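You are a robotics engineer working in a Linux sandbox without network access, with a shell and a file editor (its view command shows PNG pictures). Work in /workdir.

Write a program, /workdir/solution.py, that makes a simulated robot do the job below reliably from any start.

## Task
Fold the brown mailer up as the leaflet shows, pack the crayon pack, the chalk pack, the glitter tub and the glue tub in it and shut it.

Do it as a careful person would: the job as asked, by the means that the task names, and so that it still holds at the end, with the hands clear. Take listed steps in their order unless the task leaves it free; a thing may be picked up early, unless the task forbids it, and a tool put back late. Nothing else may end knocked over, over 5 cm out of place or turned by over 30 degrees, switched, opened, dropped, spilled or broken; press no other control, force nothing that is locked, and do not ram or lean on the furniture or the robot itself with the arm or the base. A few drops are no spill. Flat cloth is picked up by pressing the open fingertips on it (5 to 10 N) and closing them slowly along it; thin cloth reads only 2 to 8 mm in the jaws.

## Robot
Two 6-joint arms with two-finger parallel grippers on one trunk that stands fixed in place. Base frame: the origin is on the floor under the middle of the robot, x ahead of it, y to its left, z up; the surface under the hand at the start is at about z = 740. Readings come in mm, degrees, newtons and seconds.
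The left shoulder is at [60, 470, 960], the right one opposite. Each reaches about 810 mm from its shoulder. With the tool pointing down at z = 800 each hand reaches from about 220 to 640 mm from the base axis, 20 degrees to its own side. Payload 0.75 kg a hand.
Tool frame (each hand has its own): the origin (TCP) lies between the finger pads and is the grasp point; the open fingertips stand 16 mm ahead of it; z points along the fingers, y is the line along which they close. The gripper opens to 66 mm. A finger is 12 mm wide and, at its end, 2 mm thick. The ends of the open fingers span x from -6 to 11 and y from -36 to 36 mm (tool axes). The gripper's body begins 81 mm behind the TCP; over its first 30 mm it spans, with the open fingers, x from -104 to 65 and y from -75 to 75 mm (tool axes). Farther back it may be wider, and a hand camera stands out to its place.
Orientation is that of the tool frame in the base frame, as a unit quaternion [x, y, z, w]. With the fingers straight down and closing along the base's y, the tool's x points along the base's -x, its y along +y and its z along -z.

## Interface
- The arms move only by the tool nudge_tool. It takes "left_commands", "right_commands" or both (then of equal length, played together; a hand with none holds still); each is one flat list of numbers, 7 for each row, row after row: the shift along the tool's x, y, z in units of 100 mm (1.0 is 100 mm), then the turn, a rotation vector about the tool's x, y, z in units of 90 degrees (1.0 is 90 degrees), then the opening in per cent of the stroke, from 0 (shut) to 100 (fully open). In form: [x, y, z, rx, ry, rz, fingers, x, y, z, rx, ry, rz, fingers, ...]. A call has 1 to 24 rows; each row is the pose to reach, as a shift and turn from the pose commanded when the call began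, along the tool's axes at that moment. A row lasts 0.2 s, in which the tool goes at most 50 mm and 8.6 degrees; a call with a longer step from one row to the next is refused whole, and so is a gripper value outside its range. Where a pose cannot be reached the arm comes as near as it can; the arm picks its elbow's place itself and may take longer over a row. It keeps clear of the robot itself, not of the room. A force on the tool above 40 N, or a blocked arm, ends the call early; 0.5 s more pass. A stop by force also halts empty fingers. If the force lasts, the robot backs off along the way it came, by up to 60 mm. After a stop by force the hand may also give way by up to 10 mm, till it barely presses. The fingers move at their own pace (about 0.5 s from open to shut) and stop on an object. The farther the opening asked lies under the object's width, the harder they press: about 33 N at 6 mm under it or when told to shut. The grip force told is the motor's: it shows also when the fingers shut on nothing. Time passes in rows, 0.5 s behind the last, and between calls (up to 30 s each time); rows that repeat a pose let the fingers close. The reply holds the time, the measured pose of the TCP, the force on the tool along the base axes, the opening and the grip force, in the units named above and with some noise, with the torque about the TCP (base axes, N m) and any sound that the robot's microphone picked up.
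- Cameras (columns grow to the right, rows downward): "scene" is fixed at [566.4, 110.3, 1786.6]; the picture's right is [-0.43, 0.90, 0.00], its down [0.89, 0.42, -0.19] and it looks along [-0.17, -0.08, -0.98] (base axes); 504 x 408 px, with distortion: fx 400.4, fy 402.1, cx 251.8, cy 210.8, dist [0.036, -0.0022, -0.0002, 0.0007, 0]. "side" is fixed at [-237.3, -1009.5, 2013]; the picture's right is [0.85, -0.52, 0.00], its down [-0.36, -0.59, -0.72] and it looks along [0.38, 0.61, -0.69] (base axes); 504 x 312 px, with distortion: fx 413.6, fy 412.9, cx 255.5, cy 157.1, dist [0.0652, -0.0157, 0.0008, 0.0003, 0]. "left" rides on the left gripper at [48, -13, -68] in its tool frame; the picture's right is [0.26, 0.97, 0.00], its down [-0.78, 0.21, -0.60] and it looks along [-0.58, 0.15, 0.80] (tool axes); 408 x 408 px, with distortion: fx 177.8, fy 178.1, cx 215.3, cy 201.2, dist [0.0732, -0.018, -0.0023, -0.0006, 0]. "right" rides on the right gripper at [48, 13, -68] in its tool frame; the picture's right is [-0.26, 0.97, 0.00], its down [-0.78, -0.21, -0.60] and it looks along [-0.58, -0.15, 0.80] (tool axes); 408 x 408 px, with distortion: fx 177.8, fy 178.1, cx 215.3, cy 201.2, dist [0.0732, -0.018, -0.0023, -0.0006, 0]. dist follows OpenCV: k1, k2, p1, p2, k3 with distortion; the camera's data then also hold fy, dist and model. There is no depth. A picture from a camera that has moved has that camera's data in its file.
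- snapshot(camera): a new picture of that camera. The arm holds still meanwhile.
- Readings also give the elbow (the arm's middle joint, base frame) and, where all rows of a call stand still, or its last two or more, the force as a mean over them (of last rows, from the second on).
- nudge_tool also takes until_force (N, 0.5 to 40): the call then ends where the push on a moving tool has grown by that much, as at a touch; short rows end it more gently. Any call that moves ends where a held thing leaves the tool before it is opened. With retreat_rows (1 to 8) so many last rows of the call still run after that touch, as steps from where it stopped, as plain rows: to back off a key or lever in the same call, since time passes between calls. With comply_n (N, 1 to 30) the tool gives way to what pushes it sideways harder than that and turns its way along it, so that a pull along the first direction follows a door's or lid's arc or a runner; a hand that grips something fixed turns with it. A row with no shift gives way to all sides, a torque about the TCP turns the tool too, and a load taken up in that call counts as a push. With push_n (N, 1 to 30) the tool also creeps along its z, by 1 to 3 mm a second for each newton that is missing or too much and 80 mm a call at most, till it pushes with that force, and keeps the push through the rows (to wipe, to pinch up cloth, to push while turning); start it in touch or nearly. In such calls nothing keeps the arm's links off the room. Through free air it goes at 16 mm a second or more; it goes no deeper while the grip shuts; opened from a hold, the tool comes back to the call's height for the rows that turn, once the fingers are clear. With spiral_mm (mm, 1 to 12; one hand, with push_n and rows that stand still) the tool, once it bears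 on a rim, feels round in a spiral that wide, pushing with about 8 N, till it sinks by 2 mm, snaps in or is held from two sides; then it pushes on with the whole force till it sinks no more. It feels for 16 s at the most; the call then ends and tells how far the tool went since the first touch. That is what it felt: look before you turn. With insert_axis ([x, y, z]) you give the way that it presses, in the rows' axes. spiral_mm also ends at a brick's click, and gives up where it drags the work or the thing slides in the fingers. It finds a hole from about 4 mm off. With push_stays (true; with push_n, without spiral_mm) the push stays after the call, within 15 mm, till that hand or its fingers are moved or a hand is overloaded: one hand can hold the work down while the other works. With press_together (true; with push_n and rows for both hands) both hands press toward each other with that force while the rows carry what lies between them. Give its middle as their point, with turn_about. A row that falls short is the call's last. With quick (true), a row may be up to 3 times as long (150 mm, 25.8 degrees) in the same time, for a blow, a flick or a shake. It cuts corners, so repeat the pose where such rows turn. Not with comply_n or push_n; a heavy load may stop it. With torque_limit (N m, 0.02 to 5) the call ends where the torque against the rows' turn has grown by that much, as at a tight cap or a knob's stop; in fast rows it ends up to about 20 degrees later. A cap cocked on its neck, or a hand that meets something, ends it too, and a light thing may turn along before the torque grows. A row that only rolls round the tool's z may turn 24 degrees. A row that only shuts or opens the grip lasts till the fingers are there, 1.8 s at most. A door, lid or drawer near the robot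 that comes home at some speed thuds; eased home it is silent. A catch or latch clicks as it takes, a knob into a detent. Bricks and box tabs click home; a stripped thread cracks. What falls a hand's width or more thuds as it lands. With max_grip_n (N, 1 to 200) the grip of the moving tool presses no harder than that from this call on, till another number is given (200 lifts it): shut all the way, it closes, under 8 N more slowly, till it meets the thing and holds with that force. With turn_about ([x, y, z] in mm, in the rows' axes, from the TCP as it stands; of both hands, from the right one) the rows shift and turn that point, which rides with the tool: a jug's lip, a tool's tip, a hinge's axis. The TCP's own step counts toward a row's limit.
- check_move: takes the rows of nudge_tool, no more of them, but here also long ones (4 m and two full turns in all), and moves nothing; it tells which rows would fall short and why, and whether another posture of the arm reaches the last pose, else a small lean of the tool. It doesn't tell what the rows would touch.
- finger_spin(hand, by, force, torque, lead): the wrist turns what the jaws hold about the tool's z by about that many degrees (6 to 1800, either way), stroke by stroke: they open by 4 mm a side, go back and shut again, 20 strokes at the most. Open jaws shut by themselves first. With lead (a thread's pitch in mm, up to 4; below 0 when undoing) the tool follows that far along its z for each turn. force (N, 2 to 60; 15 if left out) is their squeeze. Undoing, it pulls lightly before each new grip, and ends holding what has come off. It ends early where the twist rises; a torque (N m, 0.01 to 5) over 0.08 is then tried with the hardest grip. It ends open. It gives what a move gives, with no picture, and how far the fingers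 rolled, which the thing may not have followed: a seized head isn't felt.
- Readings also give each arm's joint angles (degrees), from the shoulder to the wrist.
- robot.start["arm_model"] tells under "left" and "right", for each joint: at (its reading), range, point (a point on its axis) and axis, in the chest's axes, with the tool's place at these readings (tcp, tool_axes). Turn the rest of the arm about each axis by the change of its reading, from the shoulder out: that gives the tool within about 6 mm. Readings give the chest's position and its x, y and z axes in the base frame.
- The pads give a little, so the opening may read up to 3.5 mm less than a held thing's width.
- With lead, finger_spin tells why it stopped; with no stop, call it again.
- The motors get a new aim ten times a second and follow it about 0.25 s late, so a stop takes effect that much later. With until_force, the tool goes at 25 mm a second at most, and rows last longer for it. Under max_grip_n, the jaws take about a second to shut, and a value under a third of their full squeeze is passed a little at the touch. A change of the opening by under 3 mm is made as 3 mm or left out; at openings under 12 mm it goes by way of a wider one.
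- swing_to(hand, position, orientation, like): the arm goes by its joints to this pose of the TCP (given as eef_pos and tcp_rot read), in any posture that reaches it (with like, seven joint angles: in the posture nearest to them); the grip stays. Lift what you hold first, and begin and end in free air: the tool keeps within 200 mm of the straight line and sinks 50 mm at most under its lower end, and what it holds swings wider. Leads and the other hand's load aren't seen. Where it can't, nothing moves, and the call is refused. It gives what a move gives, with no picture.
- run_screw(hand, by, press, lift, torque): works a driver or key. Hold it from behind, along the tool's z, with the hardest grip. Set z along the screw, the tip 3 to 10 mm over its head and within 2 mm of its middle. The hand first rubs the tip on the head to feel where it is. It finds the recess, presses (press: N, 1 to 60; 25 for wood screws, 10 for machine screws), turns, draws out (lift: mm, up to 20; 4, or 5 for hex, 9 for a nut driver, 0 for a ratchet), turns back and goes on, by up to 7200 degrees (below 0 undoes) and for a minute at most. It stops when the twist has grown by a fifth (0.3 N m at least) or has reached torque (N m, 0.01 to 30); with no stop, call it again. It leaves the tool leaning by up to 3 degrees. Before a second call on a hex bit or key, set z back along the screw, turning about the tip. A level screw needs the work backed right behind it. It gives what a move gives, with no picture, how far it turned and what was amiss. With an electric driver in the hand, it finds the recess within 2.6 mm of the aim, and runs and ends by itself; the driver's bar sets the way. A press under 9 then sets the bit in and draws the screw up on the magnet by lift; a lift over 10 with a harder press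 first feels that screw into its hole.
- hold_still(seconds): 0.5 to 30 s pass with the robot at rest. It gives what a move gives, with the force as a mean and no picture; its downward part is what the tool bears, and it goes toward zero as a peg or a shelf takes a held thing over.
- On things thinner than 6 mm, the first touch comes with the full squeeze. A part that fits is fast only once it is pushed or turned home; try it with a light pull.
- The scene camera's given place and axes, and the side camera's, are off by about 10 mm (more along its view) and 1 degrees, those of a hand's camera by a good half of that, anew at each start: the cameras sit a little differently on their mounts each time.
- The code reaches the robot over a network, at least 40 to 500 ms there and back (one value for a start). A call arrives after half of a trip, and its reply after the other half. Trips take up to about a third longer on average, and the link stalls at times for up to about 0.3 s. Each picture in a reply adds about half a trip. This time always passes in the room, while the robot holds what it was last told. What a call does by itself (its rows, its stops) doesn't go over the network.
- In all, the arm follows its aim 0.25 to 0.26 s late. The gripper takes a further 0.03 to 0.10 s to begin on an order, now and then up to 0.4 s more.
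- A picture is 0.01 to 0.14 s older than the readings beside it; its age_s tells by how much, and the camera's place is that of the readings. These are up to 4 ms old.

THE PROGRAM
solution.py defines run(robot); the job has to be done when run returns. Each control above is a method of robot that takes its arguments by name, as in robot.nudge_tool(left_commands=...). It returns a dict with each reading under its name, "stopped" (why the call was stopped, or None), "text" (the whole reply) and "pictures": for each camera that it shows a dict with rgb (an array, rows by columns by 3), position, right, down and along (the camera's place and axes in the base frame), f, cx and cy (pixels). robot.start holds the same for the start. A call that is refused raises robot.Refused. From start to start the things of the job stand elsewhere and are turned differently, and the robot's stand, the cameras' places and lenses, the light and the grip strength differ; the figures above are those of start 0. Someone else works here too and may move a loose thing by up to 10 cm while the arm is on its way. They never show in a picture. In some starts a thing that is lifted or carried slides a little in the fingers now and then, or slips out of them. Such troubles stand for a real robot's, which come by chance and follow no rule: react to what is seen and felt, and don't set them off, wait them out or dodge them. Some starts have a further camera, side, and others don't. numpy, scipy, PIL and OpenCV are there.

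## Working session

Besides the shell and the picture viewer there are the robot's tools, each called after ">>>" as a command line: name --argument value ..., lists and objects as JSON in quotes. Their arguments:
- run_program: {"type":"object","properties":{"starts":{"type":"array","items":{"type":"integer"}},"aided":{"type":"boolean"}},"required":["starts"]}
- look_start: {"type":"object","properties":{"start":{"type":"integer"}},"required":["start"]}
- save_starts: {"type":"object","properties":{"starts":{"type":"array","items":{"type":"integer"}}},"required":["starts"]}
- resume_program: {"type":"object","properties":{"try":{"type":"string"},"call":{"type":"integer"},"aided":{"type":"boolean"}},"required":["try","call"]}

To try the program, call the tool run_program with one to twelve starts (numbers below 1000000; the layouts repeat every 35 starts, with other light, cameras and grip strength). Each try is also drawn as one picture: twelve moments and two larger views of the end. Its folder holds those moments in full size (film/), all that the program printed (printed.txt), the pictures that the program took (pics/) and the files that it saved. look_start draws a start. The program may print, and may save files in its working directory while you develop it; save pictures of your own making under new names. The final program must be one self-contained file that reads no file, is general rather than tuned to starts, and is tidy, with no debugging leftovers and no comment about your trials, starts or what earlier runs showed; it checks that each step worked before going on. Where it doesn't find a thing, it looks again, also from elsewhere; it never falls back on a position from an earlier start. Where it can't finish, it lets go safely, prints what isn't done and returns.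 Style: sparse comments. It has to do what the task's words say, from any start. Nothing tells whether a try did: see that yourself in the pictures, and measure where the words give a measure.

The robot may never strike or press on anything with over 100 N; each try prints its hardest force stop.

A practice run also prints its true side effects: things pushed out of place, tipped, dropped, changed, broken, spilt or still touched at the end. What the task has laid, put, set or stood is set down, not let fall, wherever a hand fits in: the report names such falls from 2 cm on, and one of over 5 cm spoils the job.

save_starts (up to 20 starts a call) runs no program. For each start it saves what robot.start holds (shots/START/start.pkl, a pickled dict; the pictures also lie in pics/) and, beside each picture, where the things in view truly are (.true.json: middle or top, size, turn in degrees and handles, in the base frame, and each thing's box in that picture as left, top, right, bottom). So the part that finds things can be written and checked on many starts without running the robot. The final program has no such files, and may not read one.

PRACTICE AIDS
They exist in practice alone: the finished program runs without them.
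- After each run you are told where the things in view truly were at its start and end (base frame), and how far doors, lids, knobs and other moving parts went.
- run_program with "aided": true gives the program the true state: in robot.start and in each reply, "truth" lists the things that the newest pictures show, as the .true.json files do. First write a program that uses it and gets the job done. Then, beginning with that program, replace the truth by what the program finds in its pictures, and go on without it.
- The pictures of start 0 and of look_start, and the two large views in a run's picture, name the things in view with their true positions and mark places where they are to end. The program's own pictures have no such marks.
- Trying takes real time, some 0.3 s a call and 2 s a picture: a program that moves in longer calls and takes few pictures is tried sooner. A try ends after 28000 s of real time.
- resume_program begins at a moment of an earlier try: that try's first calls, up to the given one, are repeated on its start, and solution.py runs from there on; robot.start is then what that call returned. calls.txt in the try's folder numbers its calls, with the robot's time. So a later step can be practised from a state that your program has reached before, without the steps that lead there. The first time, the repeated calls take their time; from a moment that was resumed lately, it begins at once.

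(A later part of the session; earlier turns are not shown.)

>>> run_program --starts '[59,53,56,51,54,68,43,64,67,49,61,63]' --aided true

```text
start 59: the program ran to its end; ended at 1233 s after 588 calls; force stops 0; side effects: none; picture: runs/100_start59/film.png
truly, at the start (base frame, mm): brown mailer middle [271.0, 294.0, 741.0], turned -60.0 degrees; crayon pack middle [307.0, -145.0, 753.0], turned -17.0 degrees; brown mailer inside top [274.0, 296.0, 743.0], turned -60.0 degrees; chalk pack middle [382.0, -172.0, 753.0], turned -22.0 degrees; glitter tub middle [273.0, -239.0, 756.0], turned -20.0 degrees; glue tub middle [348.0, -266.0, 756.0], turned -20.0 degrees; brown mailer right wall top middle [356.0, 147.0, 741.0], turned to 0.0 degrees (shut 90.0, open 0.0); brown mailer right outer wall middle [339.0, 177.0, 741.0], turned to 0.0 degrees (shut 90.0, open 0.0); brown mailer right inner wall middle [373.0, 117.0, 741.0], turned to 0.0 degrees (shut 90.0, open 0.0); brown mailer right back ear middle [414.0, 229.0, 741.0], turned to 0.0 degrees (shut 90.0, open 0.0); brown mailer right front ear middle [255.0, 137.0, 741.0], turned to -0.0 degrees (shut 90.0, open 0.0); goods tray middle [331.0, -198.0, 746.0], turned -20.0 degrees; brown mailer right lid wing middle [489.0, 287.0, 741.0], turned to 0.0 degrees (shut 90.0, open 0.0); brown mailer back wall middle [351.0, 340.0, 741.0], turned to -0.0 degrees (shut 90.0, open 0.0); brown mailer front wall middle [191.0, 247.0, 741.0], turned to 0.0 degrees (shut 90.0, open 0.0); brown mailer lid middle [430.0, 386.0, 741.0], turned to -0.0 degrees (shut 90.0, open 0.0)
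truly, at the end (base frame, mm): brown mailer middle [395.0, 206.0, 741.0], turned -88.0 degrees; crayon pack middle [396.0, 261.0, 752.0], turned 89.0 degrees; brown mailer inside top [399.0, 206.0, 743.0], turned -88.0 degrees; chalk pack middle [396.0, 210.0, 752.0], turned 93.0 degrees; glitter tub middle [421.0, 159.0, 755.0], turned -78.0 degrees; glue tub middle [377.0, 158.0, 755.0], turned -17.0 degrees; brown mailer left wall top middle [393.0, 306.0, 805.0], turned to 89.1 degrees (shut 90.0, open 0.0); brown mailer left outer wall middle [393.0, 310.0, 773.0], turned to 89.6 degrees (shut 90.0, open 0.0); brown mailer left inner wall middle [393.0, 303.0, 774.0], turned to 90.3 degrees (shut 90.0, open 0.0); brown mailer left lid wing middle [393.0, 297.0, 780.0], turned to 93.8 degrees (shut 90.0, open 0.0); brown mailer left back ear middle [426.0, 307.0, 771.0], turned to 89.6 degrees (shut 90.0, open 0.0)
truly, parts that move: brown mailer right wall top turns from 90 (shut) to 0 (open) degrees: 0 at the start, -0.3 to 94.4 on the way, 93.3 at the end; brown mailer right outer wall turns from 90 (shut) to 0 (open) degrees: 0 at the start, -0.1 to 90.4 on the way, 89.6 at the end; brown mailer right inner wall turns from 90 (shut) to 0 (open) degrees: 0 at the start, 0 to 109.3 on the way, 86 at the end; brown mailer right back ear turns from 90 (shut) to 0 (open) degrees: 0 at the start, -3.4 to 90.5 on the way, 89.5 at the end; brown mailer right front ear turns from 90 (shut) to 0 (open) degrees: -0 at the start, -5.8 to 94.5 on the way, 89.5 at the end; brown mailer right lid wing turns from 90 (shut) to 0 (open) degrees: 0 at the start, -1 to 172 on the way, 92.9 at the end; brown mailer back wall turns from 90 (shut) to 0 (open) degrees: -0 at the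 start, -0 to 91.2 on the way, 91.2 at the end; brown mailer front wall turns from 90 (shut) to 0 (open) degrees: 0 at the start, 0 to 139.9 on the way, 89.2 at the end
all done

start 53: the program ran to its end; ended at 1400 s after 623 calls; force stops 1, the hardest at 40 N; side effects: none; picture: runs/100_start53/film.png
truly, at the start (base frame, mm): brown mailer middle [313.0, 92.0, 741.0], turned -65.0 degrees; crayon pack middle [410.0, -315.0, 753.0], turned 171.0 degrees; brown mailer inside top [317.0, 94.0, 743.0], turned -65.0 degrees; chalk pack middle [332.0, -298.0, 753.0], turned 166.0 degrees; glitter tub middle [432.0, -218.0, 756.0], turned 168.0 degrees; glue tub middle [353.0, -201.0, 756.0], turned 168.0 degrees; goods tray middle [380.0, -266.0, 746.0], turned 168.0 degrees; brown mailer back wall middle [398.0, 132.0, 741.0], turned to -0.0 degrees (shut 90.0, open 0.0); brown mailer right outer wall middle [371.0, -30.0, 741.0], turned to 0.0 degrees (shut 90.0, open 0.0); brown mailer front wall middle [230.0, 53.0, 741.0], turned to 0.0 degrees (shut 90.0, open 0.0); brown mailer right back ear middle [451.0, 16.0, 741.0], turned to 0.0 degrees (shut 90.0, open 0.0); brown mailer right wall top middle [386.0, -61.0, 741.0], turned to 0.0 degrees (shut 90.0, open 0.0); brown mailer right front ear middle [285.0, -62.0, 741.0], turned to -0.0 degrees (shut 90.0, open 0.0); brown mailer lid middle [480.0, 171.0, 741.0], turned to -0.0 degrees (shut 90.0, open 0.0); brown mailer left outer wall middle [256.0, 215.0, 741.0], turned to 0.0 degrees (shut 90.0, open 0.0); brown mailer right inner wall middle [401.0, -92.0, 741.0], turned to 0.0 degrees (shut 90.0, open 0.0)
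truly, at the end (base frame, mm): brown mailer middle [399.0, 202.0, 741.0], turned -88.0 degrees; crayon pack middle [403.0, 254.0, 752.0], turned -90.0 degrees; brown mailer inside top [403.0, 202.0, 743.0], turned -88.0 degrees; chalk pack middle [401.0, 202.0, 752.0], turned -87.0 degrees; glitter tub middle [429.0, 153.0, 755.0], turned 111.0 degrees; glue tub middle [387.0, 152.0, 755.0], turned 168.0 degrees; brown mailer left wall top middle [396.0, 302.0, 805.0], turned to 87.1 degrees (shut 90.0, open 0.0); brown mailer left front ear middle [362.0, 301.0, 772.0], turned to 89.5 degrees (shut 90.0, open 0.0); brown mailer left outer wall middle [396.0, 305.0, 773.0], turned to 89.6 degrees (shut 90.0, open 0.0); brown mailer left inner wall middle [396.0, 298.0, 774.0], turned to 92.3 degrees (shut 90.0, open 0.0); brown mailer left lid wing middle [396.0, 292.0, 779.0], turned to 94.1 degrees (shut 90.0, open 0.0); brown mailer left back ear middle [429.0, 303.0, 771.0], turned to 89.6 degrees (shut 90.0, open 0.0); goods tray middle [380.0, -266.0, 746.0], turned 168.0 degrees
truly, parts that move: brown mailer back wall turns from 90 (shut) to 0 (open) degrees: -0 at the start, -0.2 to 91.2 on the way, 91.2 at the end; brown mailer right outer wall turns from 90 (shut) to 0 (open) degrees: 0 at the start, -1.4 to 90.4 on the way, 89.6 at the end; brown mailer front wall turns from 90 (shut) to 0 (open) degrees: 0 at the start, 0 to 139.3 on the way, 89.2 at the end; brown mailer right back ear turns from 90 (shut) to 0 (open) degrees: 0 at the start, -2.8 to 104.1 on the way, 89.5 at the end; brown mailer right wall top turns from 90 (shut) to 0 (open) degrees: 0 at the start, 0 to 91 on the way, 89.8 at the end; brown mailer right front ear turns from 90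 (shut) to 0 (open) degrees: -0 at the start, -5.2 to 96.1 on the way, 89.5 at the end; brown mailer lid turns from 90 (shut) to 0 (open) degrees: -0 at the start, -32.2 to 90.7 on the way, 90.7 at the end; brown mailer left outer wall turns from 90 (shut) to 0 (open) degrees: 0 at the start, -0.1 to 90.5 on the way, 89.6 at the end
all done

start 56: the program ran to its end; ended at 1235 s after 487 calls; force stops 0; side effects: kit box right roll is still touched; kit box front is still touched; picture: runs/100_start56/film.png
truly, at the start (base frame, mm): brown mailer middle [274.0, 177.0, 741.0], turned -88.0 degrees; crayon pack middle [310.0, -181.0, 753.0], turned 4.0 degrees; brown mailer inside top [278.0, 177.0, 743.0], turned -88.0 degrees; chalk pack middle [390.0, -180.0, 753.0], turned -1.0 degrees; glitter tub middle [311.0, -281.0, 756.0], turned 1.0 degrees; glue tub middle [391.0, -280.0, 756.0], turned 1.0 degrees; goods tray middle [350.0, -223.0, 746.0], turned 1.0 degrees; brown mailer right back ear middle [369.0, 52.0, 741.0], turned to 0.0 degrees (shut 90.0, open 0.0); brown mailer right outer wall middle [277.0, 42.0, 741.0], turned to 0.0 degrees (shut 90.0, open 0.0); brown mailer back wall middle [367.0, 179.0, 741.0], turned to -0.0 degrees (shut 90.0, open 0.0); brown mailer right wall top middle [278.0, 7.0, 741.0], turned to 0.0 degrees (shut 90.0, open 0.0); brown mailer right lid wing middle [462.0, 66.0, 741.0], turned to 0.0 degrees (shut 90.0, open 0.0); brown mailer right inner wall middle [279.0, -27.0, 741.0], turned to 0.0 degrees (shut 90.0, open 0.0); brown mailer lid middle [458.0, 182.0, 741.0], turned to -0.0 degrees (shut 90.0, open 0.0); brown mailer right front ear middle [185.0, 47.0, 741.0], turned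 to -0.0 degrees (shut 90.0, open 0.0); brown mailer front wall middle [181.0, 174.0, 741.0], turned to 0.0 degrees (shut 90.0, open 0.0)
truly, at the end (base frame, mm): brown mailer middle [383.0, 203.0, 741.0], turned -88.0 degrees; crayon pack middle [310.0, -181.0, 753.0], turned 4.0 degrees; brown mailer inside top [387.0, 203.0, 743.0], turned -88.0 degrees; chalk pack middle [390.0, -180.0, 753.0], turned -1.0 degrees; glitter tub middle [311.0, -281.0, 756.0], turned 1.0 degrees; glue tub middle [391.0, -280.0, 756.0], turned 1.0 degrees; brown mailer right wall top middle [387.0, 103.0, 804.0], turned to 94.2 degrees (shut 90.0, open 0.0); brown mailer right front ear middle [352.0, 102.0, 772.0], turned to 89.5 degrees (shut 90.0, open 0.0); brown mailer left inner wall middle [380.0, 317.0, 809.0], turned to 72.8 degrees (shut 90.0, open 0.0); brown mailer right outer wall middle [387.0, 100.0, 773.0], turned to 89.6 degrees (shut 90.0, open 0.0); brown mailer left wall top middle [379.0, 346.0, 795.0], turned to 34.5 degrees (shut 90.0, open 0.0); brown mailer front wall middle [321.0, 201.0, 773.0], turned to 89.0 degrees (shut 90.0, open 0.0); brown mailer left front ear middle [346.0, 303.0, 772.0], turned to 89.1 degrees (shut 90.0, open 0.0); brown mailer left back ear middle [415.0, 305.0, 772.0], turned to 89.0 degrees (shut 90.0, open 0.0); brown mailer left outer wall middle [379.0, 326.0, 766.0], turned to 51.9 degrees (shut 90.0, open 0.0); brown mailer left lid wing middle [472.0, 322.0, 858.0], turned to -1.4 degrees (shut 90.0, open 0.0)
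truly, parts that move: brown mailer right back ear turns from 90 (shut) to 0 (open) degrees: 0 at the start, -3.1 to 101 on the way, 89.6 at the end; brown mailer right outer wall turns from 90 (shut) to 0 (open) degrees: 0 at the start, -0.1 to 90.4 on the way, 89.6 at the end; brown mailer back wall turns from 90 (shut) to 0 (open) degrees: -0 at the start, -0.2 to 89.8 on the way, 89.5 at the end; brown mailer right wall top turns from 90 (shut) to 0 (open) degrees: 0 at the start, -0.2 to 94.2 on the way, 94.2 at the end; brown mailer right lid wing turns from 90 (shut) to 0 (open) degrees: 0 at the start, 0 to 172 on the way, 94 at the end; brown mailer right inner wall turns from 90 (shut) to 0 (open) degrees: 0 at the start, 0 to 111.1 on the way, 85.9 at the end; brown mailer lid turns from 90 (shut) to 0 (open) degrees: -0 at the start, -28.1 to 22.9 on the way, -28 at the end; brown mailer right front ear turns from 90 (shut) to 0 (open) degrees: -0 at the start, -6.3 to 92.7 on the way, 89.5 at the end
gave up: rolling the left wall

start 51: the program ran to its end; ended at 1234 s after 591 calls; force stops 0; side effects: none; picture: runs/100_start51/film.png
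truly, at the start (base frame, mm): brown mailer middle [397.0, 229.0, 741.0], turned -85.0 degrees; crayon pack middle [437.0, -260.0, 753.0], turned 23.0 degrees; brown mailer inside top [401.0, 229.0, 743.0], turned -85.0 degrees; chalk pack middle [512.0, -233.0, 753.0], turned 18.0 degrees; glitter tub middle [471.0, -354.0, 756.0], turned 20.0 degrees; glue tub middle [546.0, -327.0, 756.0], turned 20.0 degrees; brown mailer right front ear middle [316.0, 94.0, 741.0], turned to -0.0 degrees (shut 90.0, open 0.0); brown mailer right outer wall middle [408.0, 94.0, 741.0], turned to 0.0 degrees (shut 90.0, open 0.0); brown mailer right wall top middle [411.0, 59.0, 741.0], turned to 0.0 degrees (shut 90.0, open 0.0); brown mailer right inner wall middle [414.0, 25.0, 741.0], turned to 0.0 degrees (shut 90.0, open 0.0); brown mailer front wall middle [305.0, 221.0, 741.0], turned to 0.0 degrees (shut 90.0, open 0.0); brown mailer right back ear middle [499.0, 109.0, 741.0], turned to 0.0 degrees (shut 90.0, open 0.0); goods tray middle [489.0, -286.0, 746.0], turned 20.0 degrees; brown mailer back wall middle [490.0, 236.0, 741.0], turned to -0.0 degrees (shut 90.0, open 0.0); brown mailer right lid wing middle [592.0, 129.0, 741.0], turned to 0.0 degrees (shut 90.0, open 0.0); brown mailer left front ear middle [295.0, 348.0, 741.0], turned to -0.0 degrees (shut 90.0, open 0.0)
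truly, at the end (base frame, mm): brown mailer middle [395.0, 208.0, 741.0], turned -88.0 degrees; crayon pack middle [392.0, 262.0, 752.0], turned -88.0 degrees; brown mailer inside top [399.0, 208.0, 743.0], turned -88.0 degrees; chalk pack middle [397.0, 211.0, 752.0], turned -91.0 degrees; glitter tub middle [422.0, 159.0, 755.0], turned -160.0 degrees; glue tub middle [380.0, 159.0, 755.0], turned 21.0 degrees; brown mailer left wall top middle [391.0, 308.0, 805.0], turned to 88.6 degrees (shut 90.0, open 0.0); brown mailer left front ear middle [356.0, 307.0, 772.0], turned to 89.5 degrees (shut 90.0, open 0.0); brown mailer left outer wall middle [391.0, 312.0, 773.0], turned to 89.6 degrees (shut 90.0, open 0.0); brown mailer left lid wing middle [390.0, 299.0, 781.0], turned to 92.9 degrees (shut 90.0, open 0.0); brown mailer left inner wall middle [391.0, 305.0, 774.0], turned to 90.8 degrees (shut 90.0, open 0.0); brown mailer left back ear middle [424.0, 310.0, 771.0], turned to 89.6 degrees (shut 90.0, open 0.0)
truly, parts that move: brown mailer right front ear turns from 90 (shut) to 0 (open) degrees: -0 at the start, -6 to 91.6 on the way, 89.5 at the end; brown mailer right outer wall turns from 90 (shut) to 0 (open) degrees: 0 at the start, -0.1 to 90.4 on the way, 89.6 at the end; brown mailer right wall top turns from 90 (shut) to 0 (open) degrees: 0 at the start, -0.2 to 91.2 on the way, 91 at the end; brown mailer right inner wall turns from 90 (shut) to 0 (open) degrees: 0 at the start, -0.1 to 106.2 on the way, 88.4 at the end; brown mailer front wall turns from 90 (shut) to 0 (open) degrees: 0 at the start, 0 to 140 on the way, 89.1 at the end; brown mailer right back ear turns from 90 (shut) to 0 (open) degrees: 0 at the start, -4 to 104.8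 on the way, 89.5 at the end; brown mailer back wall turns from 90 (shut) to 0 (open) degrees: -0 at the start, -0.1 to 91.2 on the way, 91.2 at the end; brown mailer right lid wing turns from 90 (shut) to 0 (open) degrees: 0 at the start, -1.2 to 172 on the way, 93.3 at the end
all done

start 54: the program ran to its end; ended at 1294 s after 561 calls; force stops 0; side effects: none; picture: runs/100_start54/film.png
truly, at the start (base frame, mm): brown mailer middle [290.0, 219.0, 741.0], turned -70.0 degrees; crayon pack middle [362.0, -128.0, 753.0], turned -53.0 degrees; brown mailer inside top [294.0, 221.0, 743.0], turned -70.0 degrees; chalk pack middle [407.0, -194.0, 753.0], turned -58.0 degrees; glitter tub middle [279.0, -184.0, 756.0], turned -56.0 degrees; glue tub middle [324.0, -250.0, 756.0], turned -56.0 degrees; goods tray middle [349.0, -185.0, 746.0], turned -56.0 degrees; brown mailer right outer wall middle [337.0, 93.0, 741.0], turned to 0.0 degrees (shut 90.0, open 0.0); brown mailer right wall top middle [349.0, 60.0, 741.0], turned to 0.0 degrees (shut 90.0, open 0.0); brown mailer right back ear middle [420.0, 131.0, 741.0], turned to 0.0 degrees (shut 90.0, open 0.0); brown mailer right front ear middle [248.0, 68.0, 741.0], turned to -0.0 degrees (shut 90.0, open 0.0); brown mailer back wall middle [377.0, 252.0, 741.0], turned to -0.0 degrees (shut 90.0, open 0.0); brown mailer front wall middle [203.0, 187.0, 741.0], turned to 0.0 degrees (shut 90.0, open 0.0); brown mailer right inner wall middle [361.0, 28.0, 741.0], turned to 0.0 degrees (shut 90.0, open 0.0); brown mailer right lid wing middle [504.0, 175.0, 741.0], turned to 0.0 degrees (shut 90.0, open 0.0); brown mailer lid middle [463.0, 283.0, 741.0], turned to -0.0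 degrees (shut 90.0, open 0.0)
truly, at the end (base frame, mm): brown mailer middle [403.0, 212.0, 741.0], turned -88.0 degrees; crayon pack middle [406.0, 261.0, 752.0], turned 90.0 degrees; brown mailer inside top [407.0, 212.0, 743.0], turned -88.0 degrees; chalk pack middle [406.0, 211.0, 752.0], turned 91.0 degrees; brown mailer left wall top middle [399.0, 312.0, 805.0], turned to 89.0 degrees (shut 90.0, open 0.0); brown mailer left front ear middle [365.0, 311.0, 772.0], turned to 89.5 degrees (shut 90.0, open 0.0); brown mailer left outer wall middle [399.0, 316.0, 773.0], turned to 89.6 degrees (shut 90.0, open 0.0); brown mailer left inner wall middle [399.0, 308.0, 774.0], turned to 90.4 degrees (shut 90.0, open 0.0); brown mailer left lid wing middle [399.0, 302.0, 780.0], turned to 93.8 degrees (shut 90.0, open 0.0); brown mailer left back ear middle [432.0, 314.0, 771.0], turned to 89.6 degrees (shut 90.0, open 0.0)
truly, parts that move: brown mailer right outer wall turns from 90 (shut) to 0 (open) degrees: 0 at the start, -0.9 to 90.4 on the way, 89.6 at the end; brown mailer right wall top turns from 90 (shut) to 0 (open) degrees: 0 at the start, 0 to 90.5 on the way, 90.2 at the end; brown mailer right back ear turns from 90 (shut) to 0 (open) degrees: 0 at the start, -3.5 to 93.5 on the way, 89.5 at the end; brown mailer right front ear turns from 90 (shut) to 0 (open) degrees: -0 at the start, -5.4 to 90 on the way, 89.5 at the end; brown mailer back wall turns from 90 (shut) to 0 (open) degrees: -0 at the start, -0.1 to 91.2 on the way, 91.2 at the end; brown mailer front wall turns from 90 (shut) to 0 (open) degrees: 0 at the start, 0 to 139.4 on the way, 89.1 at the end; brown mailer right inner wall turns from 90 (shut) to 0 (open) degrees: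 0 at the start, 0 to 110.2 on the way, 89.1 at the end; brown mailer right lid wing turns from 90 (shut) to 0 (open) degrees: 0 at the start, -1 to 172 on the way, 93.7 at the end
all done

start 68: the program ran to its end; ended at 1342 s after 567 calls; force stops 0; side effects: none; picture: runs/100_start68/film.png
truly, at the start (base frame, mm): brown mailer middle [349.0, 378.0, 741.0], turned -96.0 degrees; crayon pack middle [412.0, -12.0, 753.0], turned 10.0 degrees; brown mailer inside top [353.0, 378.0, 743.0], turned -96.0 degrees; chalk pack middle [491.0, -2.0, 753.0], turned 5.0 degrees; glitter tub middle [424.0, -111.0, 756.0], turned 7.0 degrees; glue tub middle [504.0, -101.0, 756.0], turned 7.0 degrees; brown mailer right outer wall middle [334.0, 244.0, 741.0], turned to 0.0 degrees (shut 90.0, open 0.0); brown mailer front wall middle [257.0, 389.0, 741.0], turned to 0.0 degrees (shut 90.0, open 0.0); brown mailer right front ear middle [244.0, 262.0, 741.0], turned to -0.0 degrees (shut 90.0, open 0.0); brown mailer right wall top middle [330.0, 210.0, 741.0], turned to 0.0 degrees (shut 90.0, open 0.0); brown mailer back wall middle [441.0, 368.0, 741.0], turned to -0.0 degrees (shut 90.0, open 0.0); brown mailer right back ear middle [426.0, 242.0, 741.0], turned to 0.0 degrees (shut 90.0, open 0.0); brown mailer right inner wall middle [326.0, 175.0, 741.0], turned to 0.0 degrees (shut 90.0, open 0.0); brown mailer left outer wall middle [364.0, 513.0, 741.0], turned to 0.0 degrees (shut 90.0, open 0.0); brown mailer left front ear middle [272.0, 515.0, 741.0], turned to -0.0 degrees (shut 90.0, open 0.0); goods tray middle [457.0, -48.0, 746.0], turned 7.0 degrees
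truly, at the end (base frame, mm): brown mailer middle [397.0, 209.0, 741.0], turned -89.0 degrees; crayon pack middle [395.0, 261.0, 752.0], turned 89.0 degrees; brown mailer inside top [401.0, 209.0, 743.0], turned -89.0 degrees; chalk pack middle [399.0, 211.0, 752.0], turned -89.0 degrees; glitter tub middle [420.0, 159.0, 755.0], turned -52.0 degrees; glue tub middle [380.0, 160.0, 755.0], turned 6.0 degrees; brown mailer left wall top middle [395.0, 309.0, 805.0], turned to 87.5 degrees (shut 90.0, open 0.0); brown mailer left front ear middle [361.0, 309.0, 772.0], turned to 89.5 degrees (shut 90.0, open 0.0); brown mailer left outer wall middle [395.0, 313.0, 773.0], turned to 89.6 degrees (shut 90.0, open 0.0); brown mailer left inner wall middle [395.0, 306.0, 774.0], turned to 91.8 degrees (shut 90.0, open 0.0); brown mailer left lid wing middle [395.0, 300.0, 779.0], turned to 93.9 degrees (shut 90.0, open 0.0); brown mailer left back ear middle [428.0, 310.0, 771.0], turned to 89.6 degrees (shut 90.0, open 0.0)
truly, parts that move: brown mailer right outer wall turns from 90 (shut) to 0 (open) degrees: 0 at the start, -0.1 to 90.4 on the way, 89.6 at the end; brown mailer front wall turns from 90 (shut) to 0 (open) degrees: 0 at the start, 0 to 139.4 on the way, 89.2 at the end; brown mailer right front ear turns from 90 (shut) to 0 (open) degrees: -0 at the start, -5.3 to 92.3 on the way, 89.5 at the end; brown mailer right wall top turns from 90 (shut) to 0 (open) degrees: 0 at the start, 0 to 91.3 on the way, 91 at the end; brown mailer back wall turns from 90 (shut) to 0 (open) degrees: -0 at the start, -0.2 to 91.2 on the way, 91.2 at the end; brown mailer right back ear turns from 90 (shut) to 0 (open) degrees: 0 at the start, -3.3 to 92.8 on the way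, 89.5 at the end; brown mailer right inner wall turns from 90 (shut) to 0 (open) degrees: 0 at the start, 0 to 110.9 on the way, 88.3 at the end; brown mailer left outer wall turns from 90 (shut) to 0 (open) degrees: 0 at the start, -0.1 to 90.5 on the way, 89.6 at the end
all done

start 43: the program ran to its end; ended at 1348 s after 568 calls; force stops 0; side effects: none; picture: runs/100_start43/film.png
truly, at the start (base frame, mm): brown mailer middle [274.0, 266.0, 741.0], turned -103.0 degrees; crayon pack middle [361.0, -271.0, 753.0], turned 80.0 degrees; brown mailer inside top [278.0, 265.0, 743.0], turned -103.0 degrees; chalk pack middle [380.0, -193.0, 753.0], turned 75.0 degrees; glitter tub middle [458.0, -294.0, 756.0], turned 77.0 degrees; glue tub middle [477.0, -216.0, 756.0], turned 77.0 degrees; goods tray middle [411.0, -242.0, 746.0], turned 77.0 degrees; brown mailer right wall top middle [235.0, 101.0, 741.0], turned to 0.0 degrees (shut 90.0, open 0.0); brown mailer right inner wall middle [227.0, 67.0, 741.0], turned to 0.0 degrees (shut 90.0, open 0.0); brown mailer right back ear middle [334.0, 121.0, 741.0], turned to 0.0 degrees (shut 90.0, open 0.0); brown mailer right outer wall middle [243.0, 135.0, 741.0], turned to 0.0 degrees (shut 90.0, open 0.0); brown mailer right lid wing middle [428.0, 111.0, 741.0], turned to 0.0 degrees (shut 90.0, open 0.0); brown mailer right front ear middle [156.0, 163.0, 741.0], turned to -0.0 degrees (shut 90.0, open 0.0); brown mailer back wall middle [365.0, 245.0, 741.0], turned to -0.0 degrees (shut 90.0, open 0.0); brown mailer lid middle [454.0, 224.0, 741.0], turned to -0.0 degrees (shut 90.0, open 0.0); brown mailer front wall middle [184.0, 287.0, 741.0], turned to 0.0 degrees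 (shut 90.0, open 0.0)
truly, at the end (base frame, mm): brown mailer middle [395.0, 199.0, 741.0], turned -90.0 degrees; crayon pack middle [391.0, 251.0, 752.0], turned -92.0 degrees; brown mailer inside top [399.0, 199.0, 743.0], turned -90.0 degrees; chalk pack middle [397.0, 201.0, 752.0], turned -89.0 degrees; glitter tub middle [419.0, 151.0, 755.0], turned 16.0 degrees; glue tub middle [377.0, 150.0, 755.0], turned 77.0 degrees; brown mailer left wall top middle [395.0, 300.0, 805.0], turned to 88.2 degrees (shut 90.0, open 0.0); brown mailer left front ear middle [361.0, 300.0, 772.0], turned to 89.5 degrees (shut 90.0, open 0.0); brown mailer left outer wall middle [395.0, 303.0, 773.0], turned to 89.6 degrees (shut 90.0, open 0.0); brown mailer left lid wing middle [394.0, 290.0, 781.0], turned to 94.2 degrees (shut 90.0, open 0.0); brown mailer left inner wall middle [395.0, 296.0, 774.0], turned to 91.1 degrees (shut 90.0, open 0.0); brown mailer left back ear middle [429.0, 299.0, 771.0], turned to 89.6 degrees (shut 90.0, open 0.0)
truly, parts that move: brown mailer right wall top turns from 90 (shut) to 0 (open) degrees: 0 at the start, 0 to 93.3 on the way, 92.8 at the end; brown mailer right inner wall turns from 90 (shut) to 0 (open) degrees: 0 at the start, 0 to 109.9 on the way, 86.4 at the end; brown mailer right back ear turns from 90 (shut) to 0 (open) degrees: 0 at the start, -4 to 96 on the way, 89.5 at the end; brown mailer right outer wall turns from 90 (shut) to 0 (open) degrees: 0 at the start, -0.4 to 90.4 on the way, 89.6 at the end; brown mailer right lid wing turns from 90 (shut) to 0 (open) degrees: 0 at the start, -1.1 to 172 on the way, 93.7 at the end; brown mailer right front ear turns from 90 (shut) to 0 (open) degrees: -0 at the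 start, -5.5 to 94.8 on the way, 89.5 at the end; brown mailer back wall turns from 90 (shut) to 0 (open) degrees: -0 at the start, -0.2 to 91.2 on the way, 91.2 at the end; brown mailer lid turns from 90 (shut) to 0 (open) degrees: -0 at the start, -29.8 to 88.5 on the way, 88.5 at the end
all done

start 64: the program ran to its end; ended at 385 s after 196 calls; force stops 0; side effects: none; picture: runs/100_start64/film.png
truly, at the start (base frame, mm): brown mailer middle [269.0, 27.0, 741.0], turned -110.0 degrees; crayon pack middle [325.0, -331.0, 753.0], turned 83.0 degrees; brown mailer inside top [272.0, 25.0, 743.0], turned -110.0 degrees; chalk pack middle [339.0, -253.0, 753.0], turned 78.0 degrees; glitter tub middle [424.0, -349.0, 756.0], turned 80.0 degrees; glue tub middle [438.0, -270.0, 756.0], turned 80.0 degrees; brown mailer back wall middle [356.0, -5.0, 741.0], turned to -0.0 degrees (shut 90.0, open 0.0); brown mailer right outer wall middle [223.0, -100.0, 741.0], turned to 0.0 degrees (shut 90.0, open 0.0); goods tray middle [374.0, -299.0, 746.0], turned 80.0 degrees; brown mailer right back ear middle [312.0, -124.0, 741.0], turned to 0.0 degrees (shut 90.0, open 0.0); brown mailer front wall middle [181.0, 58.0, 741.0], turned to 0.0 degrees (shut 90.0, open 0.0); brown mailer right wall top middle [211.0, -133.0, 741.0], turned to 0.0 degrees (shut 90.0, open 0.0); brown mailer lid middle [442.0, -36.0, 741.0], turned to -0.0 degrees (shut 90.0, open 0.0); brown mailer left outer wall middle [314.0, 154.0, 741.0], turned to 0.0 degrees (shut 90.0, open 0.0); brown mailer left back ear middle [398.0, 116.0, 741.0], turned to 0.0 degrees (shut 90.0, open 0.0); brown mailer right lid wing middle [404.0, -145.0, 741.0], turned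 to 0.0 degrees (shut 90.0, open 0.0)
truly, at the end (base frame, mm): brown mailer middle [351.0, 269.0, 742.0], turned -19.0 degrees; crayon pack middle [325.0, -331.0, 753.0], turned 83.0 degrees; brown mailer inside top [352.0, 273.0, 743.0], turned -19.0 degrees; chalk pack middle [339.0, -253.0, 753.0], turned 78.0 degrees; glitter tub middle [424.0, -349.0, 756.0], turned 80.0 degrees; glue tub middle [438.0, -270.0, 756.0], turned 80.0 degrees; brown mailer left lid wing middle [302.0, 482.0, 742.0], turned to 0.1 degrees (shut 90.0, open 0.0); brown mailer left back ear middle [260.0, 397.0, 742.0], turned to 0.1 degrees (shut 90.0, open 0.0); brown mailer lid middle [411.0, 443.0, 742.0], turned to -0.0 degrees (shut 90.0, open 0.0); brown mailer back wall middle [381.0, 357.0, 742.0], turned to -0.0 degrees (shut 90.0, open 0.0); brown mailer left outer wall middle [223.0, 313.0, 742.0], turned to 0.0 degrees (shut 90.0, open 0.0); brown mailer left wall top middle [190.0, 324.0, 742.0], turned to 0.0 degrees (shut 90.0, open 0.0); brown mailer tuck flap middle [440.0, 526.0, 748.0], turned to 12.5 degrees (shut 90.0, open 0.0); brown mailer left inner wall middle [158.0, 336.0, 742.0], turned to -0.1 degrees (shut 90.0, open 0.0); brown mailer left front ear middle [209.0, 247.0, 771.0], turned to -1.1 degrees (shut 90.0, open 0.0); brown mailer right lid wing middle [521.0, 407.0, 742.0], turned to 0.7 degrees (shut 90.0, open 0.0)
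truly, parts that move: brown mailer back wall turns from 90 (shut) to 0 (open) degrees: -0 at the start, -0 to 1.4 on the way, -0 at the end; brown mailer right outer wall turns from 90 (shut) to 0 (open) degrees: 0 at the start, 0 to 0.8 on the way, 0 at the end; brown mailer right back ear turns from 90 (shut) to 0 (open) degrees: 0 at the start, 0 to 0.8 on the way, 0.7 at the end; brown mailer front wall turns from 90 (shut) to 0 (open) degrees: 0 at the start, 0 to 139.6 on the way, 79.5 at the end; brown mailer right wall top turns from 90 (shut) to 0 (open) degrees: 0 at the start, -0.1 to 0.1 on the way, 0.1 at the end; brown mailer lid turns from 90 (shut) to 0 (open) degrees: -0 at the start, -0 to 2.6 on the way, -0 at the end; brown mailer left outer wall turns from 90 (shut) to 0 (open) degrees: 0 at the start, 0 to 0.2 on the way, 0 at the end; brown mailer left back ear turns from 90 (shut) to 0 (open) degrees: 0 at the start, 0 to 0.2 on the way, 0.1 at the end
gave up: raising the tuck flap

start 67: the program ran to its end; ended at 1257 s after 563 calls; force stops 0; side effects: none; picture: runs/100_start67/film.png
truly, at the start (base frame, mm): brown mailer middle [420.0, 266.0, 741.0], turned -73.0 degrees; crayon pack middle [545.0, -101.0, 753.0], turned -86.0 degrees; brown mailer inside top [424.0, 267.0, 743.0], turned -73.0 degrees; chalk pack middle [546.0, -181.0, 753.0], turned -91.0 degrees; glitter tub middle [445.0, -103.0, 756.0], turned -89.0 degrees; glue tub middle [446.0, -183.0, 756.0], turned -89.0 degrees; brown mailer right front ear middle [369.0, 117.0, 741.0], turned to -0.0 degrees (shut 90.0, open 0.0); brown mailer front wall middle [331.0, 239.0, 741.0], turned to 0.0 degrees (shut 90.0, open 0.0); brown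 mailer right outer wall middle [459.0, 137.0, 741.0], turned to 0.0 degrees (shut 90.0, open 0.0); brown mailer right wall top middle [469.0, 103.0, 741.0], turned to 0.0 degrees (shut 90.0, open 0.0); brown mailer right inner wall middle [480.0, 71.0, 741.0], turned to 0.0 degrees (shut 90.0, open 0.0); brown mailer left front ear middle [295.0, 361.0, 741.0], turned to -0.0 degrees (shut 90.0, open 0.0); goods tray middle [504.0, -142.0, 746.0], turned -89.0 degrees; brown mailer right back ear middle [545.0, 171.0, 741.0], turned to 0.0 degrees (shut 90.0, open 0.0); brown mailer back wall middle [509.0, 293.0, 741.0], turned to -0.0 degrees (shut 90.0, open 0.0); brown mailer left outer wall middle [380.0, 395.0, 741.0], turned to 0.0 degrees (shut 90.0, open 0.0)
truly, at the end (base frame, mm): brown mailer middle [390.0, 218.0, 741.0], turned -88.0 degrees; crayon pack middle [388.0, 272.0, 752.0], turned -92.0 degrees; brown mailer inside top [394.0, 218.0, 743.0], turned -88.0 degrees; chalk pack middle [386.0, 220.0, 752.0], turned 91.0 degrees; glitter tub middle [415.0, 171.0, 755.0], turned -147.0 degrees; glue tub middle [371.0, 170.0, 755.0], turned -88.0 degrees; brown mailer left wall top middle [387.0, 318.0, 805.0], turned to 86.4 degrees (shut 90.0, open 0.0); brown mailer left front ear middle [353.0, 317.0, 772.0], turned to 89.5 degrees (shut 90.0, open 0.0); brown mailer left outer wall middle [387.0, 322.0, 773.0], turned to 89.6 degrees (shut 90.0, open 0.0); brown mailer left inner wall middle [387.0, 314.0, 774.0], turned to 92.9 degrees (shut 90.0, open 0.0); brown mailer left lid wing middle [387.0, 308.0, 780.0], turned to 94.0 degrees (shut 90.0, open 0.0); brown mailer left back ear middle [420.0, 319.0, 771.0], turned to 89.6 degrees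 (shut 90.0, open 0.0)
truly, parts that move: brown mailer right front ear turns from 90 (shut) to 0 (open) degrees: -0 at the start, -5.9 to 91.4 on the way, 89.5 at the end; brown mailer front wall turns from 90 (shut) to 0 (open) degrees: 0 at the start, 0 to 139.9 on the way, 89.1 at the end; brown mailer right outer wall turns from 90 (shut) to 0 (open) degrees: 0 at the start, -0.1 to 90.4 on the way, 89.6 at the end; brown mailer right wall top turns from 90 (shut) to 0 (open) degrees: 0 at the start, 0 to 86.5 on the way, 86.5 at the end; brown mailer right inner wall turns from 90 (shut) to 0 (open) degrees: 0 at the start, 0 to 111.3 on the way, 92.8 at the end; brown mailer left front ear turns from 90 (shut) to 0 (open) degrees: -0 at the start, -5.8 to 172 on the way, 89.5 at the end; brown mailer right back ear turns from 90 (shut) to 0 (open) degrees: 0 at the start, -2.6 to 97 on the way, 89.5 at the end; brown mailer back wall turns from 90 (shut) to 0 (open) degrees: -0 at the start, -0.3 to 91.2 on the way, 91.2 at the end
all done

start 49: the program ran to its end; ended at 945 s after 460 calls; force stops 0; side effects: none; picture: runs/100_start49/film.png
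truly, at the start (base frame, mm): brown mailer middle [325.0, 284.0, 741.0], turned -119.0 degrees; crayon pack middle [460.0, -45.0, 753.0], turned -99.0 degrees; brown mailer inside top [328.0, 282.0, 743.0], turned -119.0 degrees; chalk pack middle [443.0, -123.0, 753.0], turned -104.0 degrees; glitter tub middle [362.0, -24.0, 756.0], turned -102.0 degrees; glue tub middle [346.0, -102.0, 756.0], turned -102.0 degrees; brown mailer back wall middle [406.0, 239.0, 741.0], turned to -0.0 degrees (shut 90.0, open 0.0); brown mailer left back ear middle [467.0, 351.0, 741.0], turned to 0.0 degrees (shut 90.0, open 0.0); goods tray middle [411.0, -75.0, 746.0], turned -102.0 degrees; brown mailer left outer wall middle [391.0, 402.0, 741.0], turned to 0.0 degrees (shut 90.0, open 0.0); brown mailer lid middle [486.0, 195.0, 741.0], turned to -0.0 degrees (shut 90.0, open 0.0); brown mailer front wall middle [244.0, 330.0, 741.0], turned to 0.0 degrees (shut 90.0, open 0.0); brown mailer left wall top middle [408.0, 433.0, 741.0], turned to 0.0 degrees (shut 90.0, open 0.0); brown mailer right inner wall middle [225.0, 106.0, 741.0], turned to 0.0 degrees (shut 90.0, open 0.0); brown mailer left lid wing middle [543.0, 295.0, 741.0], turned to 0.0 degrees (shut 90.0, open 0.0); brown mailer right back ear middle [343.0, 128.0, 741.0], turned to 0.0 degrees (shut 90.0, open 0.0)
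truly, at the end (base frame, mm): brown mailer middle [399.0, 194.0, 741.0], turned -90.0 degrees; crayon pack middle [212.0, 312.0, 749.0], turned 134.0 degrees; brown mailer inside top [403.0, 194.0, 743.0], turned -90.0 degrees; chalk pack middle [443.0, -123.0, 753.0], turned -104.0 degrees; glitter tub middle [363.0, -24.0, 756.0], turned -102.0 degrees; glue tub middle [346.0, -102.0, 756.0], turned -102.0 degrees; brown mailer left lid wing middle [471.0, 284.0, 869.0], turned to 93.6 degrees (shut 90.0, open 0.0); brown mailer left wall top middle [400.0, 294.0, 805.0], turned to 89.1 degrees (shut 90.0, open 0.0); brown mailer left outer wall middle [400.0, 297.0, 773.0], turned to 89.6 degrees (shut 90.0, open 0.0); brown mailer left front ear middle [366.0, 294.0, 772.0], turned to 89.5 degrees (shut 90.0, open 0.0); brown mailer left inner wall middle [400.0, 290.0, 774.0], turned to 90.2 degrees (shut 90.0, open 0.0); brown mailer left back ear middle [434.0, 293.0, 772.0], turned to 89.5 degrees (shut 90.0, open 0.0); brown mailer tuck flap middle [502.0, 193.0, 931.0], turned to 66.7 degrees (shut 90.0, open 0.0); brown mailer lid middle [491.0, 193.0, 857.0], turned to -28.3 degrees (shut 90.0, open 0.0); brown mailer front wall middle [337.0, 194.0, 773.0], turned to 89.3 degrees (shut 90.0, open 0.0); brown mailer back wall middle [461.0, 193.0, 773.0], turned to 89.3 degrees (shut 90.0, open 0.0)
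truly, parts that move: brown mailer back wall turns from 90 (shut) to 0 (open) degrees: -0 at the start, -0.1 to 90 on the way, 89.3 at the end; brown mailer left back ear turns from 90 (shut) to 0 (open) degrees: 0 at the start, -1.1 to 172 on the way, 89.5 at the end; brown mailer left outer wall turns from 90 (shut) to 0 (open) degrees: 0 at the start, -0.1 to 90.5 on the way, 89.6 at the end; brown mailer lid turns from 90 (shut) to 0 (open) degrees: -0 at the start, -30.5 to 19.5 on the way, -28.3 at the end; brown mailer front wall turns from 90 (shut) to 0 (open) degrees: 0 at the start, 0 to 139.6 on the way, 89.3 at the end; brown mailer left wall top turns from 90 (shut) to 0 (open) degrees: 0 at the start, -0.2 to 98.8 on the way, 89.1 at the end; brown mailer right inner wall turns from 90 (shut) to 0 (open) degrees: 0 at the start, 0 to 106.2 on the way, 86.2 at the end; brown mailer left lid wing turns from 90 (shut) to 0 (open) degrees: 0 at the start, 0 to 172 on the way, 93.6 at the end
gave up: packing the crayon pack

start 61: the program ran to its end; ended at 1295 s after 586 calls; force stops 0; side effects: none; picture: runs/100_start61/film.png
truly, at the start (base frame, mm): brown mailer middle [401.0, 285.0, 741.0], turned -60.0 degrees; crayon pack middle [300.0, -57.0, 753.0], turned 15.0 degrees; brown mailer inside top [404.0, 287.0, 743.0], turned -60.0 degrees; chalk pack middle [378.0, -41.0, 753.0], turned 10.0 degrees; glitter tub middle [320.0, -155.0, 756.0], turned 12.0 degrees; glue tub middle [398.0, -139.0, 756.0], turned 12.0 degrees; brown mailer front wall middle [321.0, 238.0, 741.0], turned to 0.0 degrees (shut 90.0, open 0.0); brown mailer right front ear middle [386.0, 128.0, 741.0], turned to -0.0 degrees (shut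 90.0, open 0.0); brown mailer right outer wall middle [469.0, 168.0, 741.0], turned to 0.0 degrees (shut 90.0, open 0.0); goods tray middle [348.0, -91.0, 746.0], turned 12.0 degrees; brown mailer right wall top middle [487.0, 138.0, 741.0], turned to 0.0 degrees (shut 90.0, open 0.0); brown mailer left front ear middle [257.0, 348.0, 741.0], turned to -0.0 degrees (shut 90.0, open 0.0); brown mailer back wall middle [481.0, 332.0, 741.0], turned to -0.0 degrees (shut 90.0, open 0.0); brown mailer right inner wall middle [504.0, 109.0, 741.0], turned to 0.0 degrees (shut 90.0, open 0.0); brown mailer right back ear middle [545.0, 221.0, 741.0], turned to 0.0 degrees (shut 90.0, open 0.0); brown mailer left outer wall middle [333.0, 401.0, 741.0], turned to 0.0 degrees (shut 90.0, open 0.0)
truly, at the end (base frame, mm): brown mailer middle [396.0, 204.0, 741.0], turned -89.0 degrees; crayon pack middle [393.0, 257.0, 752.0], turned -88.0 degrees; brown mailer inside top [399.0, 204.0, 743.0], turned -89.0 degrees; chalk pack middle [395.0, 207.0, 752.0], turned -89.0 degrees; glitter tub middle [416.0, 155.0, 755.0], turned -165.0 degrees; brown mailer left wall top middle [394.0, 304.0, 805.0], turned to 89.6 degrees (shut 90.0, open 0.0); brown mailer left front ear middle [359.0, 304.0, 772.0], turned to 89.5 degrees (shut 90.0, open 0.0); brown mailer left outer wall middle [394.0, 308.0, 773.0], turned to 89.6 degrees (shut 90.0, open 0.0); brown mailer left inner wall middle [394.0, 300.0, 774.0], turned to 89.7 degrees (shut 90.0, open 0.0); brown mailer left lid wing middle [394.0, 295.0, 779.0], turned to 93.6 degrees (shut 90.0, open 0.0); brown mailer left back ear middle [427.0, 305.0, 771.0], turned to 89.6 degrees (shut 90.0, open 0.0)
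truly, parts that move: brown mailer front wall turns from 90 (shut) to 0 (open) degrees: 0 at the start, 0 to 140 on the way, 89.2 at the end; brown mailer right front ear turns from 90 (shut) to 0 (open) degrees: -0 at the start, -6 to 90 on the way, 89.5 at the end; brown mailer right outer wall turns from 90 (shut) to 0 (open) degrees: 0 at the start, -1.2 to 90.4 on the way, 89.6 at the end; brown mailer right wall top turns from 90 (shut) to 0 (open) degrees: 0 at the start, -0.1 to 91.2 on the way, 91 at the end; brown mailer left front ear turns from 90 (shut) to 0 (open) degrees: -0 at the start, -6 to 172 on the way, 89.5 at the end; brown mailer back wall turns from 90 (shut) to 0 (open) degrees: -0 at the start, -0.1 to 91.2 on the way, 91.2 at the end; brown mailer right inner wall turns from 90 (shut) to 0 (open) degrees: 0 at the start, -0.1 to 109.3 on the way, 88.3 at the end; brown mailer right back ear turns from 90 (shut) to 0 (open) degrees: 0 at the start, -1.8 to 90.7 on the way, 89.5 at the end
all done

start 63: the program ran to its end; ended at 1199 s after 579 calls; force stops 0; side effects: none; picture: runs/100_start63/film.png
truly, at the start (base frame, mm): brown mailer middle [299.0, 178.0, 741.0], turned -120.0 degrees; crayon pack middle [406.0, -365.0, 753.0], turned 155.0 degrees; brown mailer inside top [302.0, 176.0, 743.0], turned -120.0 degrees; chalk pack middle [335.0, -327.0, 753.0], turned 150.0 degrees; glitter tub middle [453.0, -277.0, 756.0], turned 152.0 degrees; glue tub middle [382.0, -239.0, 756.0], turned 152.0 degrees; goods tray middle [390.0, -309.0, 746.0], turned 152.0 degrees; brown mailer right back ear middle [314.0, 22.0, 741.0], turned to 0.0 degrees (shut 90.0, open 0.0); brown mailer right lid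 wing middle [401.0, -15.0, 741.0], turned to 0.0 degrees (shut 90.0, open 0.0); brown mailer back wall middle [379.0, 131.0, 741.0], turned to -0.0 degrees (shut 90.0, open 0.0); brown mailer lid middle [458.0, 85.0, 741.0], turned to -0.0 degrees (shut 90.0, open 0.0); brown mailer right outer wall middle [231.0, 62.0, 741.0], turned to 0.0 degrees (shut 90.0, open 0.0); brown mailer right wall top middle [213.0, 32.0, 741.0], turned to 0.0 degrees (shut 90.0, open 0.0); brown mailer right inner wall middle [196.0, 2.0, 741.0], turned to 0.0 degrees (shut 90.0, open 0.0); brown mailer tuck flap middle [534.0, 41.0, 741.0], turned to -0.0 degrees (shut 90.0, open 0.0); brown mailer right front ear middle [156.0, 114.0, 741.0], turned to -0.0 degrees (shut 90.0, open 0.0)
truly, at the end (base frame, mm): brown mailer middle [404.0, 203.0, 741.0], turned -89.0 degrees; crayon pack middle [405.0, 255.0, 752.0], turned -92.0 degrees; brown mailer inside top [408.0, 203.0, 743.0], turned -89.0 degrees; chalk pack middle [409.0, 205.0, 752.0], turned -91.0 degrees; glitter tub middle [433.0, 153.0, 761.0], turned 101.0 degrees; glue tub middle [385.0, 156.0, 755.0], turned 152.0 degrees; brown mailer left wall top middle [403.0, 303.0, 804.0], turned to 90.5 degrees (shut 90.0, open 0.0); brown mailer left front ear middle [368.0, 303.0, 772.0], turned to 89.5 degrees (shut 90.0, open 0.0); brown mailer left outer wall middle [403.0, 307.0, 773.0], turned to 89.6 degrees (shut 90.0, open 0.0); brown mailer left inner wall middle [403.0, 299.0, 773.0], turned to 88.9 degrees (shut 90.0, open 0.0); brown mailer left lid wing middle [403.0, 294.0, 779.0], turned to 93.8 degrees (shut 90.0, open 0.0); brown mailer left back ear middle [436.0, 304.0, 771.0], turned to 89.6 degrees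 (shut 90.0, open 0.0); goods tray middle [390.0, -309.0, 746.0], turned 152.0 degrees
truly, parts that move: brown mailer right back ear turns from 90 (shut) to 0 (open) degrees: 0 at the start, -3.5 to 93 on the way, 89.5 at the end; brown mailer right lid wing turns from 90 (shut) to 0 (open) degrees: 0 at the start, 0 to 172 on the way, 93 at the end; brown mailer back wall turns from 90 (shut) to 0 (open) degrees: -0 at the start, -0.3 to 91.2 on the way, 91.2 at the end; brown mailer lid turns from 90 (shut) to 0 (open) degrees: -0 at the start, -30.5 to 91 on the way, 91 at the end; brown mailer right outer wall turns from 90 (shut) to 0 (open) degrees: 0 at the start, -1.7 to 90.4 on the way, 89.6 at the end; brown mailer right wall top turns from 90 (shut) to 0 (open) degrees: 0 at the start, -0.3 to 92.5 on the way, 89.7 at the end; brown mailer right inner wall turns from 90 (shut) to 0 (open) degrees: 0 at the start, 0 to 109.5 on the way, 89.6 at the end; brown mailer tuck flap turns from 90 (shut) to 0 (open) degrees: -0 at the start, -15.8 to 139.5 on the way, 88.6 at the end
all done
```

```bash
cd /workdir; grep -H "FAILED" runs/100_start*/log.txt | sed 's/runs.100_start//; s/.log.txt//' | cut -c1-190; echo; sed -n '/CKPT the left wing/,$p' runs/100_start49/log.txt | cut -c1-150 | head -30; echo; sed -n '/CKPT the front wall/,$p' runs/100_start64/log.txt | cut -c1-150 | head -24
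```

```text
49:FAILED 428 packing the crayon pack : the crayon pack cannot be brought into the left hand's reach ['pack', 'plan_relay']
49:FAILED 438 packing the crayon pack : the crayon pack cannot be brought into the left hand's reach ['pack', 'plan_relay']
49:FAILED 448 packing the crayon pack : the crayon pack cannot be brought into the left hand's reach ['pack', 'plan_relay']
49:FAILED 458 packing the crayon pack : the crayon pack cannot be brought into the left hand's reach ['pack', 'plan_relay']
51:FAILED 277 the right wing : the card sprang back ['whole', 'fold_wing', 'swivel', 'check', 'need']
53:FAILED 88 the front wall : the left hand was stopped ['fold_front', 'prise', 'logged_move', 'move']
56:FAILED 389 rolling the left wall : a side wall did not click home ['whole', 'roll_side', 'need']
56:FAILED 419 rolling the left wall : a side wall did not click home ['whole', 'roll_side', 'need']
56:FAILED 452 rolling the left wall : a side wall did not click home ['whole', 'roll_side', 'need']
56:FAILED 485 rolling the left wall : a side wall did not click home ['whole', 'roll_side', 'need']
64:FAILED 158 raising the tuck flap : the tuck flap sprang back ['lift_tuck', 'need']
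64:FAILED 170 raising the tuck flap : the fingers missed the front wall ['lift_tuck', 'bring', 'take_front', 'need']
64:FAILED 181 raising the tuck flap : the mailer has moved ['lift_tuck', 'bring', 'take_front', 'begin', 'need']
64:FAILED 194 raising the tuck flap : the fingers missed the front wall ['lift_tuck', 'bring', 'take_front', 'need']

CKPT the left wing | call 401 t 832 real 1307
406 seek (391 198 -89) d -5 -1 0.2 z0.0 l=-29 liw=90 llw=94  | 1.00
  find crayo s (458 -42 81) d -2 3 -4 0 
  find chalk s (440 -123 76) d -3 0 -4 0 
  find glitt s (359 -23 0) d -3 1 -4 0 
  find glue  s (343 -103 0) d -3 -1 -4 0 
  find crayo l (461 -45 81) d 1 0 0 0 
  find crayo l (461 -45 81) d 1 0 0 0 
  find crayo l (291 325 -46) d -3 0 0 0 
  find crayo l None [212.0, 312.0, 749.0] 
428 seek (399 194 -90) d -4 -1 -0.6 z0.0  | 1.00
  find crayo s None [212.0, 312.0, 749.0] 
  find crayo s (209 313 -48) d -3 1 0 -2 
  find chalk s (440 -121 76) d -3 2 0 0 
  find glitt s (360 -21 0) d -3 3 0 0 
  find glue  s (343 -101 0) d -3 1 0 0 
FAILED 428 packing the crayon pack : the crayon pack cannot be brought into the left hand's reach ['pack', 'plan_relay']
434 T  (399 194 -90) d -4 -1 -0.6 z0.0 
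435 run (399 194 -90) d -4 -1 -0.7 z0.0  | 1.00
438 seek (399 194 -90) d -4 -1 -0.7 z0.0  | 1.00
  find crayo s (209 313 -48) d -3 1 0 -2 
  find chalk s (440 -121 76) d -3 2 0 0 
  find glitt s (360 -21 0) d -3 3 0 0 
  find glue  s (343 -101 0) d -3 1 0 0 
FAILED 438 packing the crayon pack : the crayon pack cannot be brought into the left hand's reach ['pack', 'plan_relay']
444 T  (399 194 -90) d -4 -1 -0.7 z0.0 
445 run (399 194 -90) d -4 -1 -0.8 z0.0  | 1.00
448 seek (399 194 -90) d -4 -1 -0.6 z0.0  | 1.00
  find crayo s (209 313 -48) d -3 1 0 -2 
  find chalk s (440 -121 76) d -3 2 0 0 

CKPT the front wall | call 130 t 266 real 342
133 prise (361 309 -20) d 3 2 0.6 z-1.0  | 1.00 0.99
142 prise (364 307 -19) d 2 1 0.2 z-0.8 tf=11  | 1.00 0.99
145 take_flap (364 307 -19) d 1 4 0.3 z-1.7  | 1.00 0.99
  STOP 151 stopped in row 8 (left hand): the held thing left the tool; the commanded pose is now the measured one
158 lift_tuck (351 269 -19) d -31 122 -121.6 z-0.9  | 0.87 0.88
FAILED 158 raising the tuck flap : the tuck flap sprang back ['lift_tuck', 'need']
164 T  (351 269 -19) d -31 122 -121.6 z-0.9 tf=12+16 
165 run (351 269 -19) d -10 134 -118.7 z-0.0  | 0.89
168 take_front (351 269 -19) d -10 139 -115.3 z-1.1  | 0.95 0.89
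FAILED 170 raising the tuck flap : the fingers missed the front wall ['lift_tuck', 'bring', 'take_front', 'need']
177 T  (351 269 -19) d -10 139 -115.3 z-1.1 
178 run (351 269 -19) d -14 127 -113.1 z0.0  | 0.89
181 take_front (351 269 -19) d -13 140 -116.0 z-1.7  | 0.94 0.89
FAILED 181 raising the tuck flap : the mailer has moved ['lift_tuck', 'bring', 'take_front', 'begin', 'need']
188 T  (351 269 -19) d -13 140 -116.0 z-1.7 
189 run (351 269 -19) d -9 133 -118.2 z0.0  | 0.90
192 take_front (351 269 -19) d -13 136 -114.1 z-1.6  | 0.95 0.89
FAILED 194 raising the tuck flap : the fingers missed the front wall ['lift_tuck', 'bring', 'take_front', 'need']
196 T  (351 269 -19) d -13 136 -114.1 z-1.6 
```

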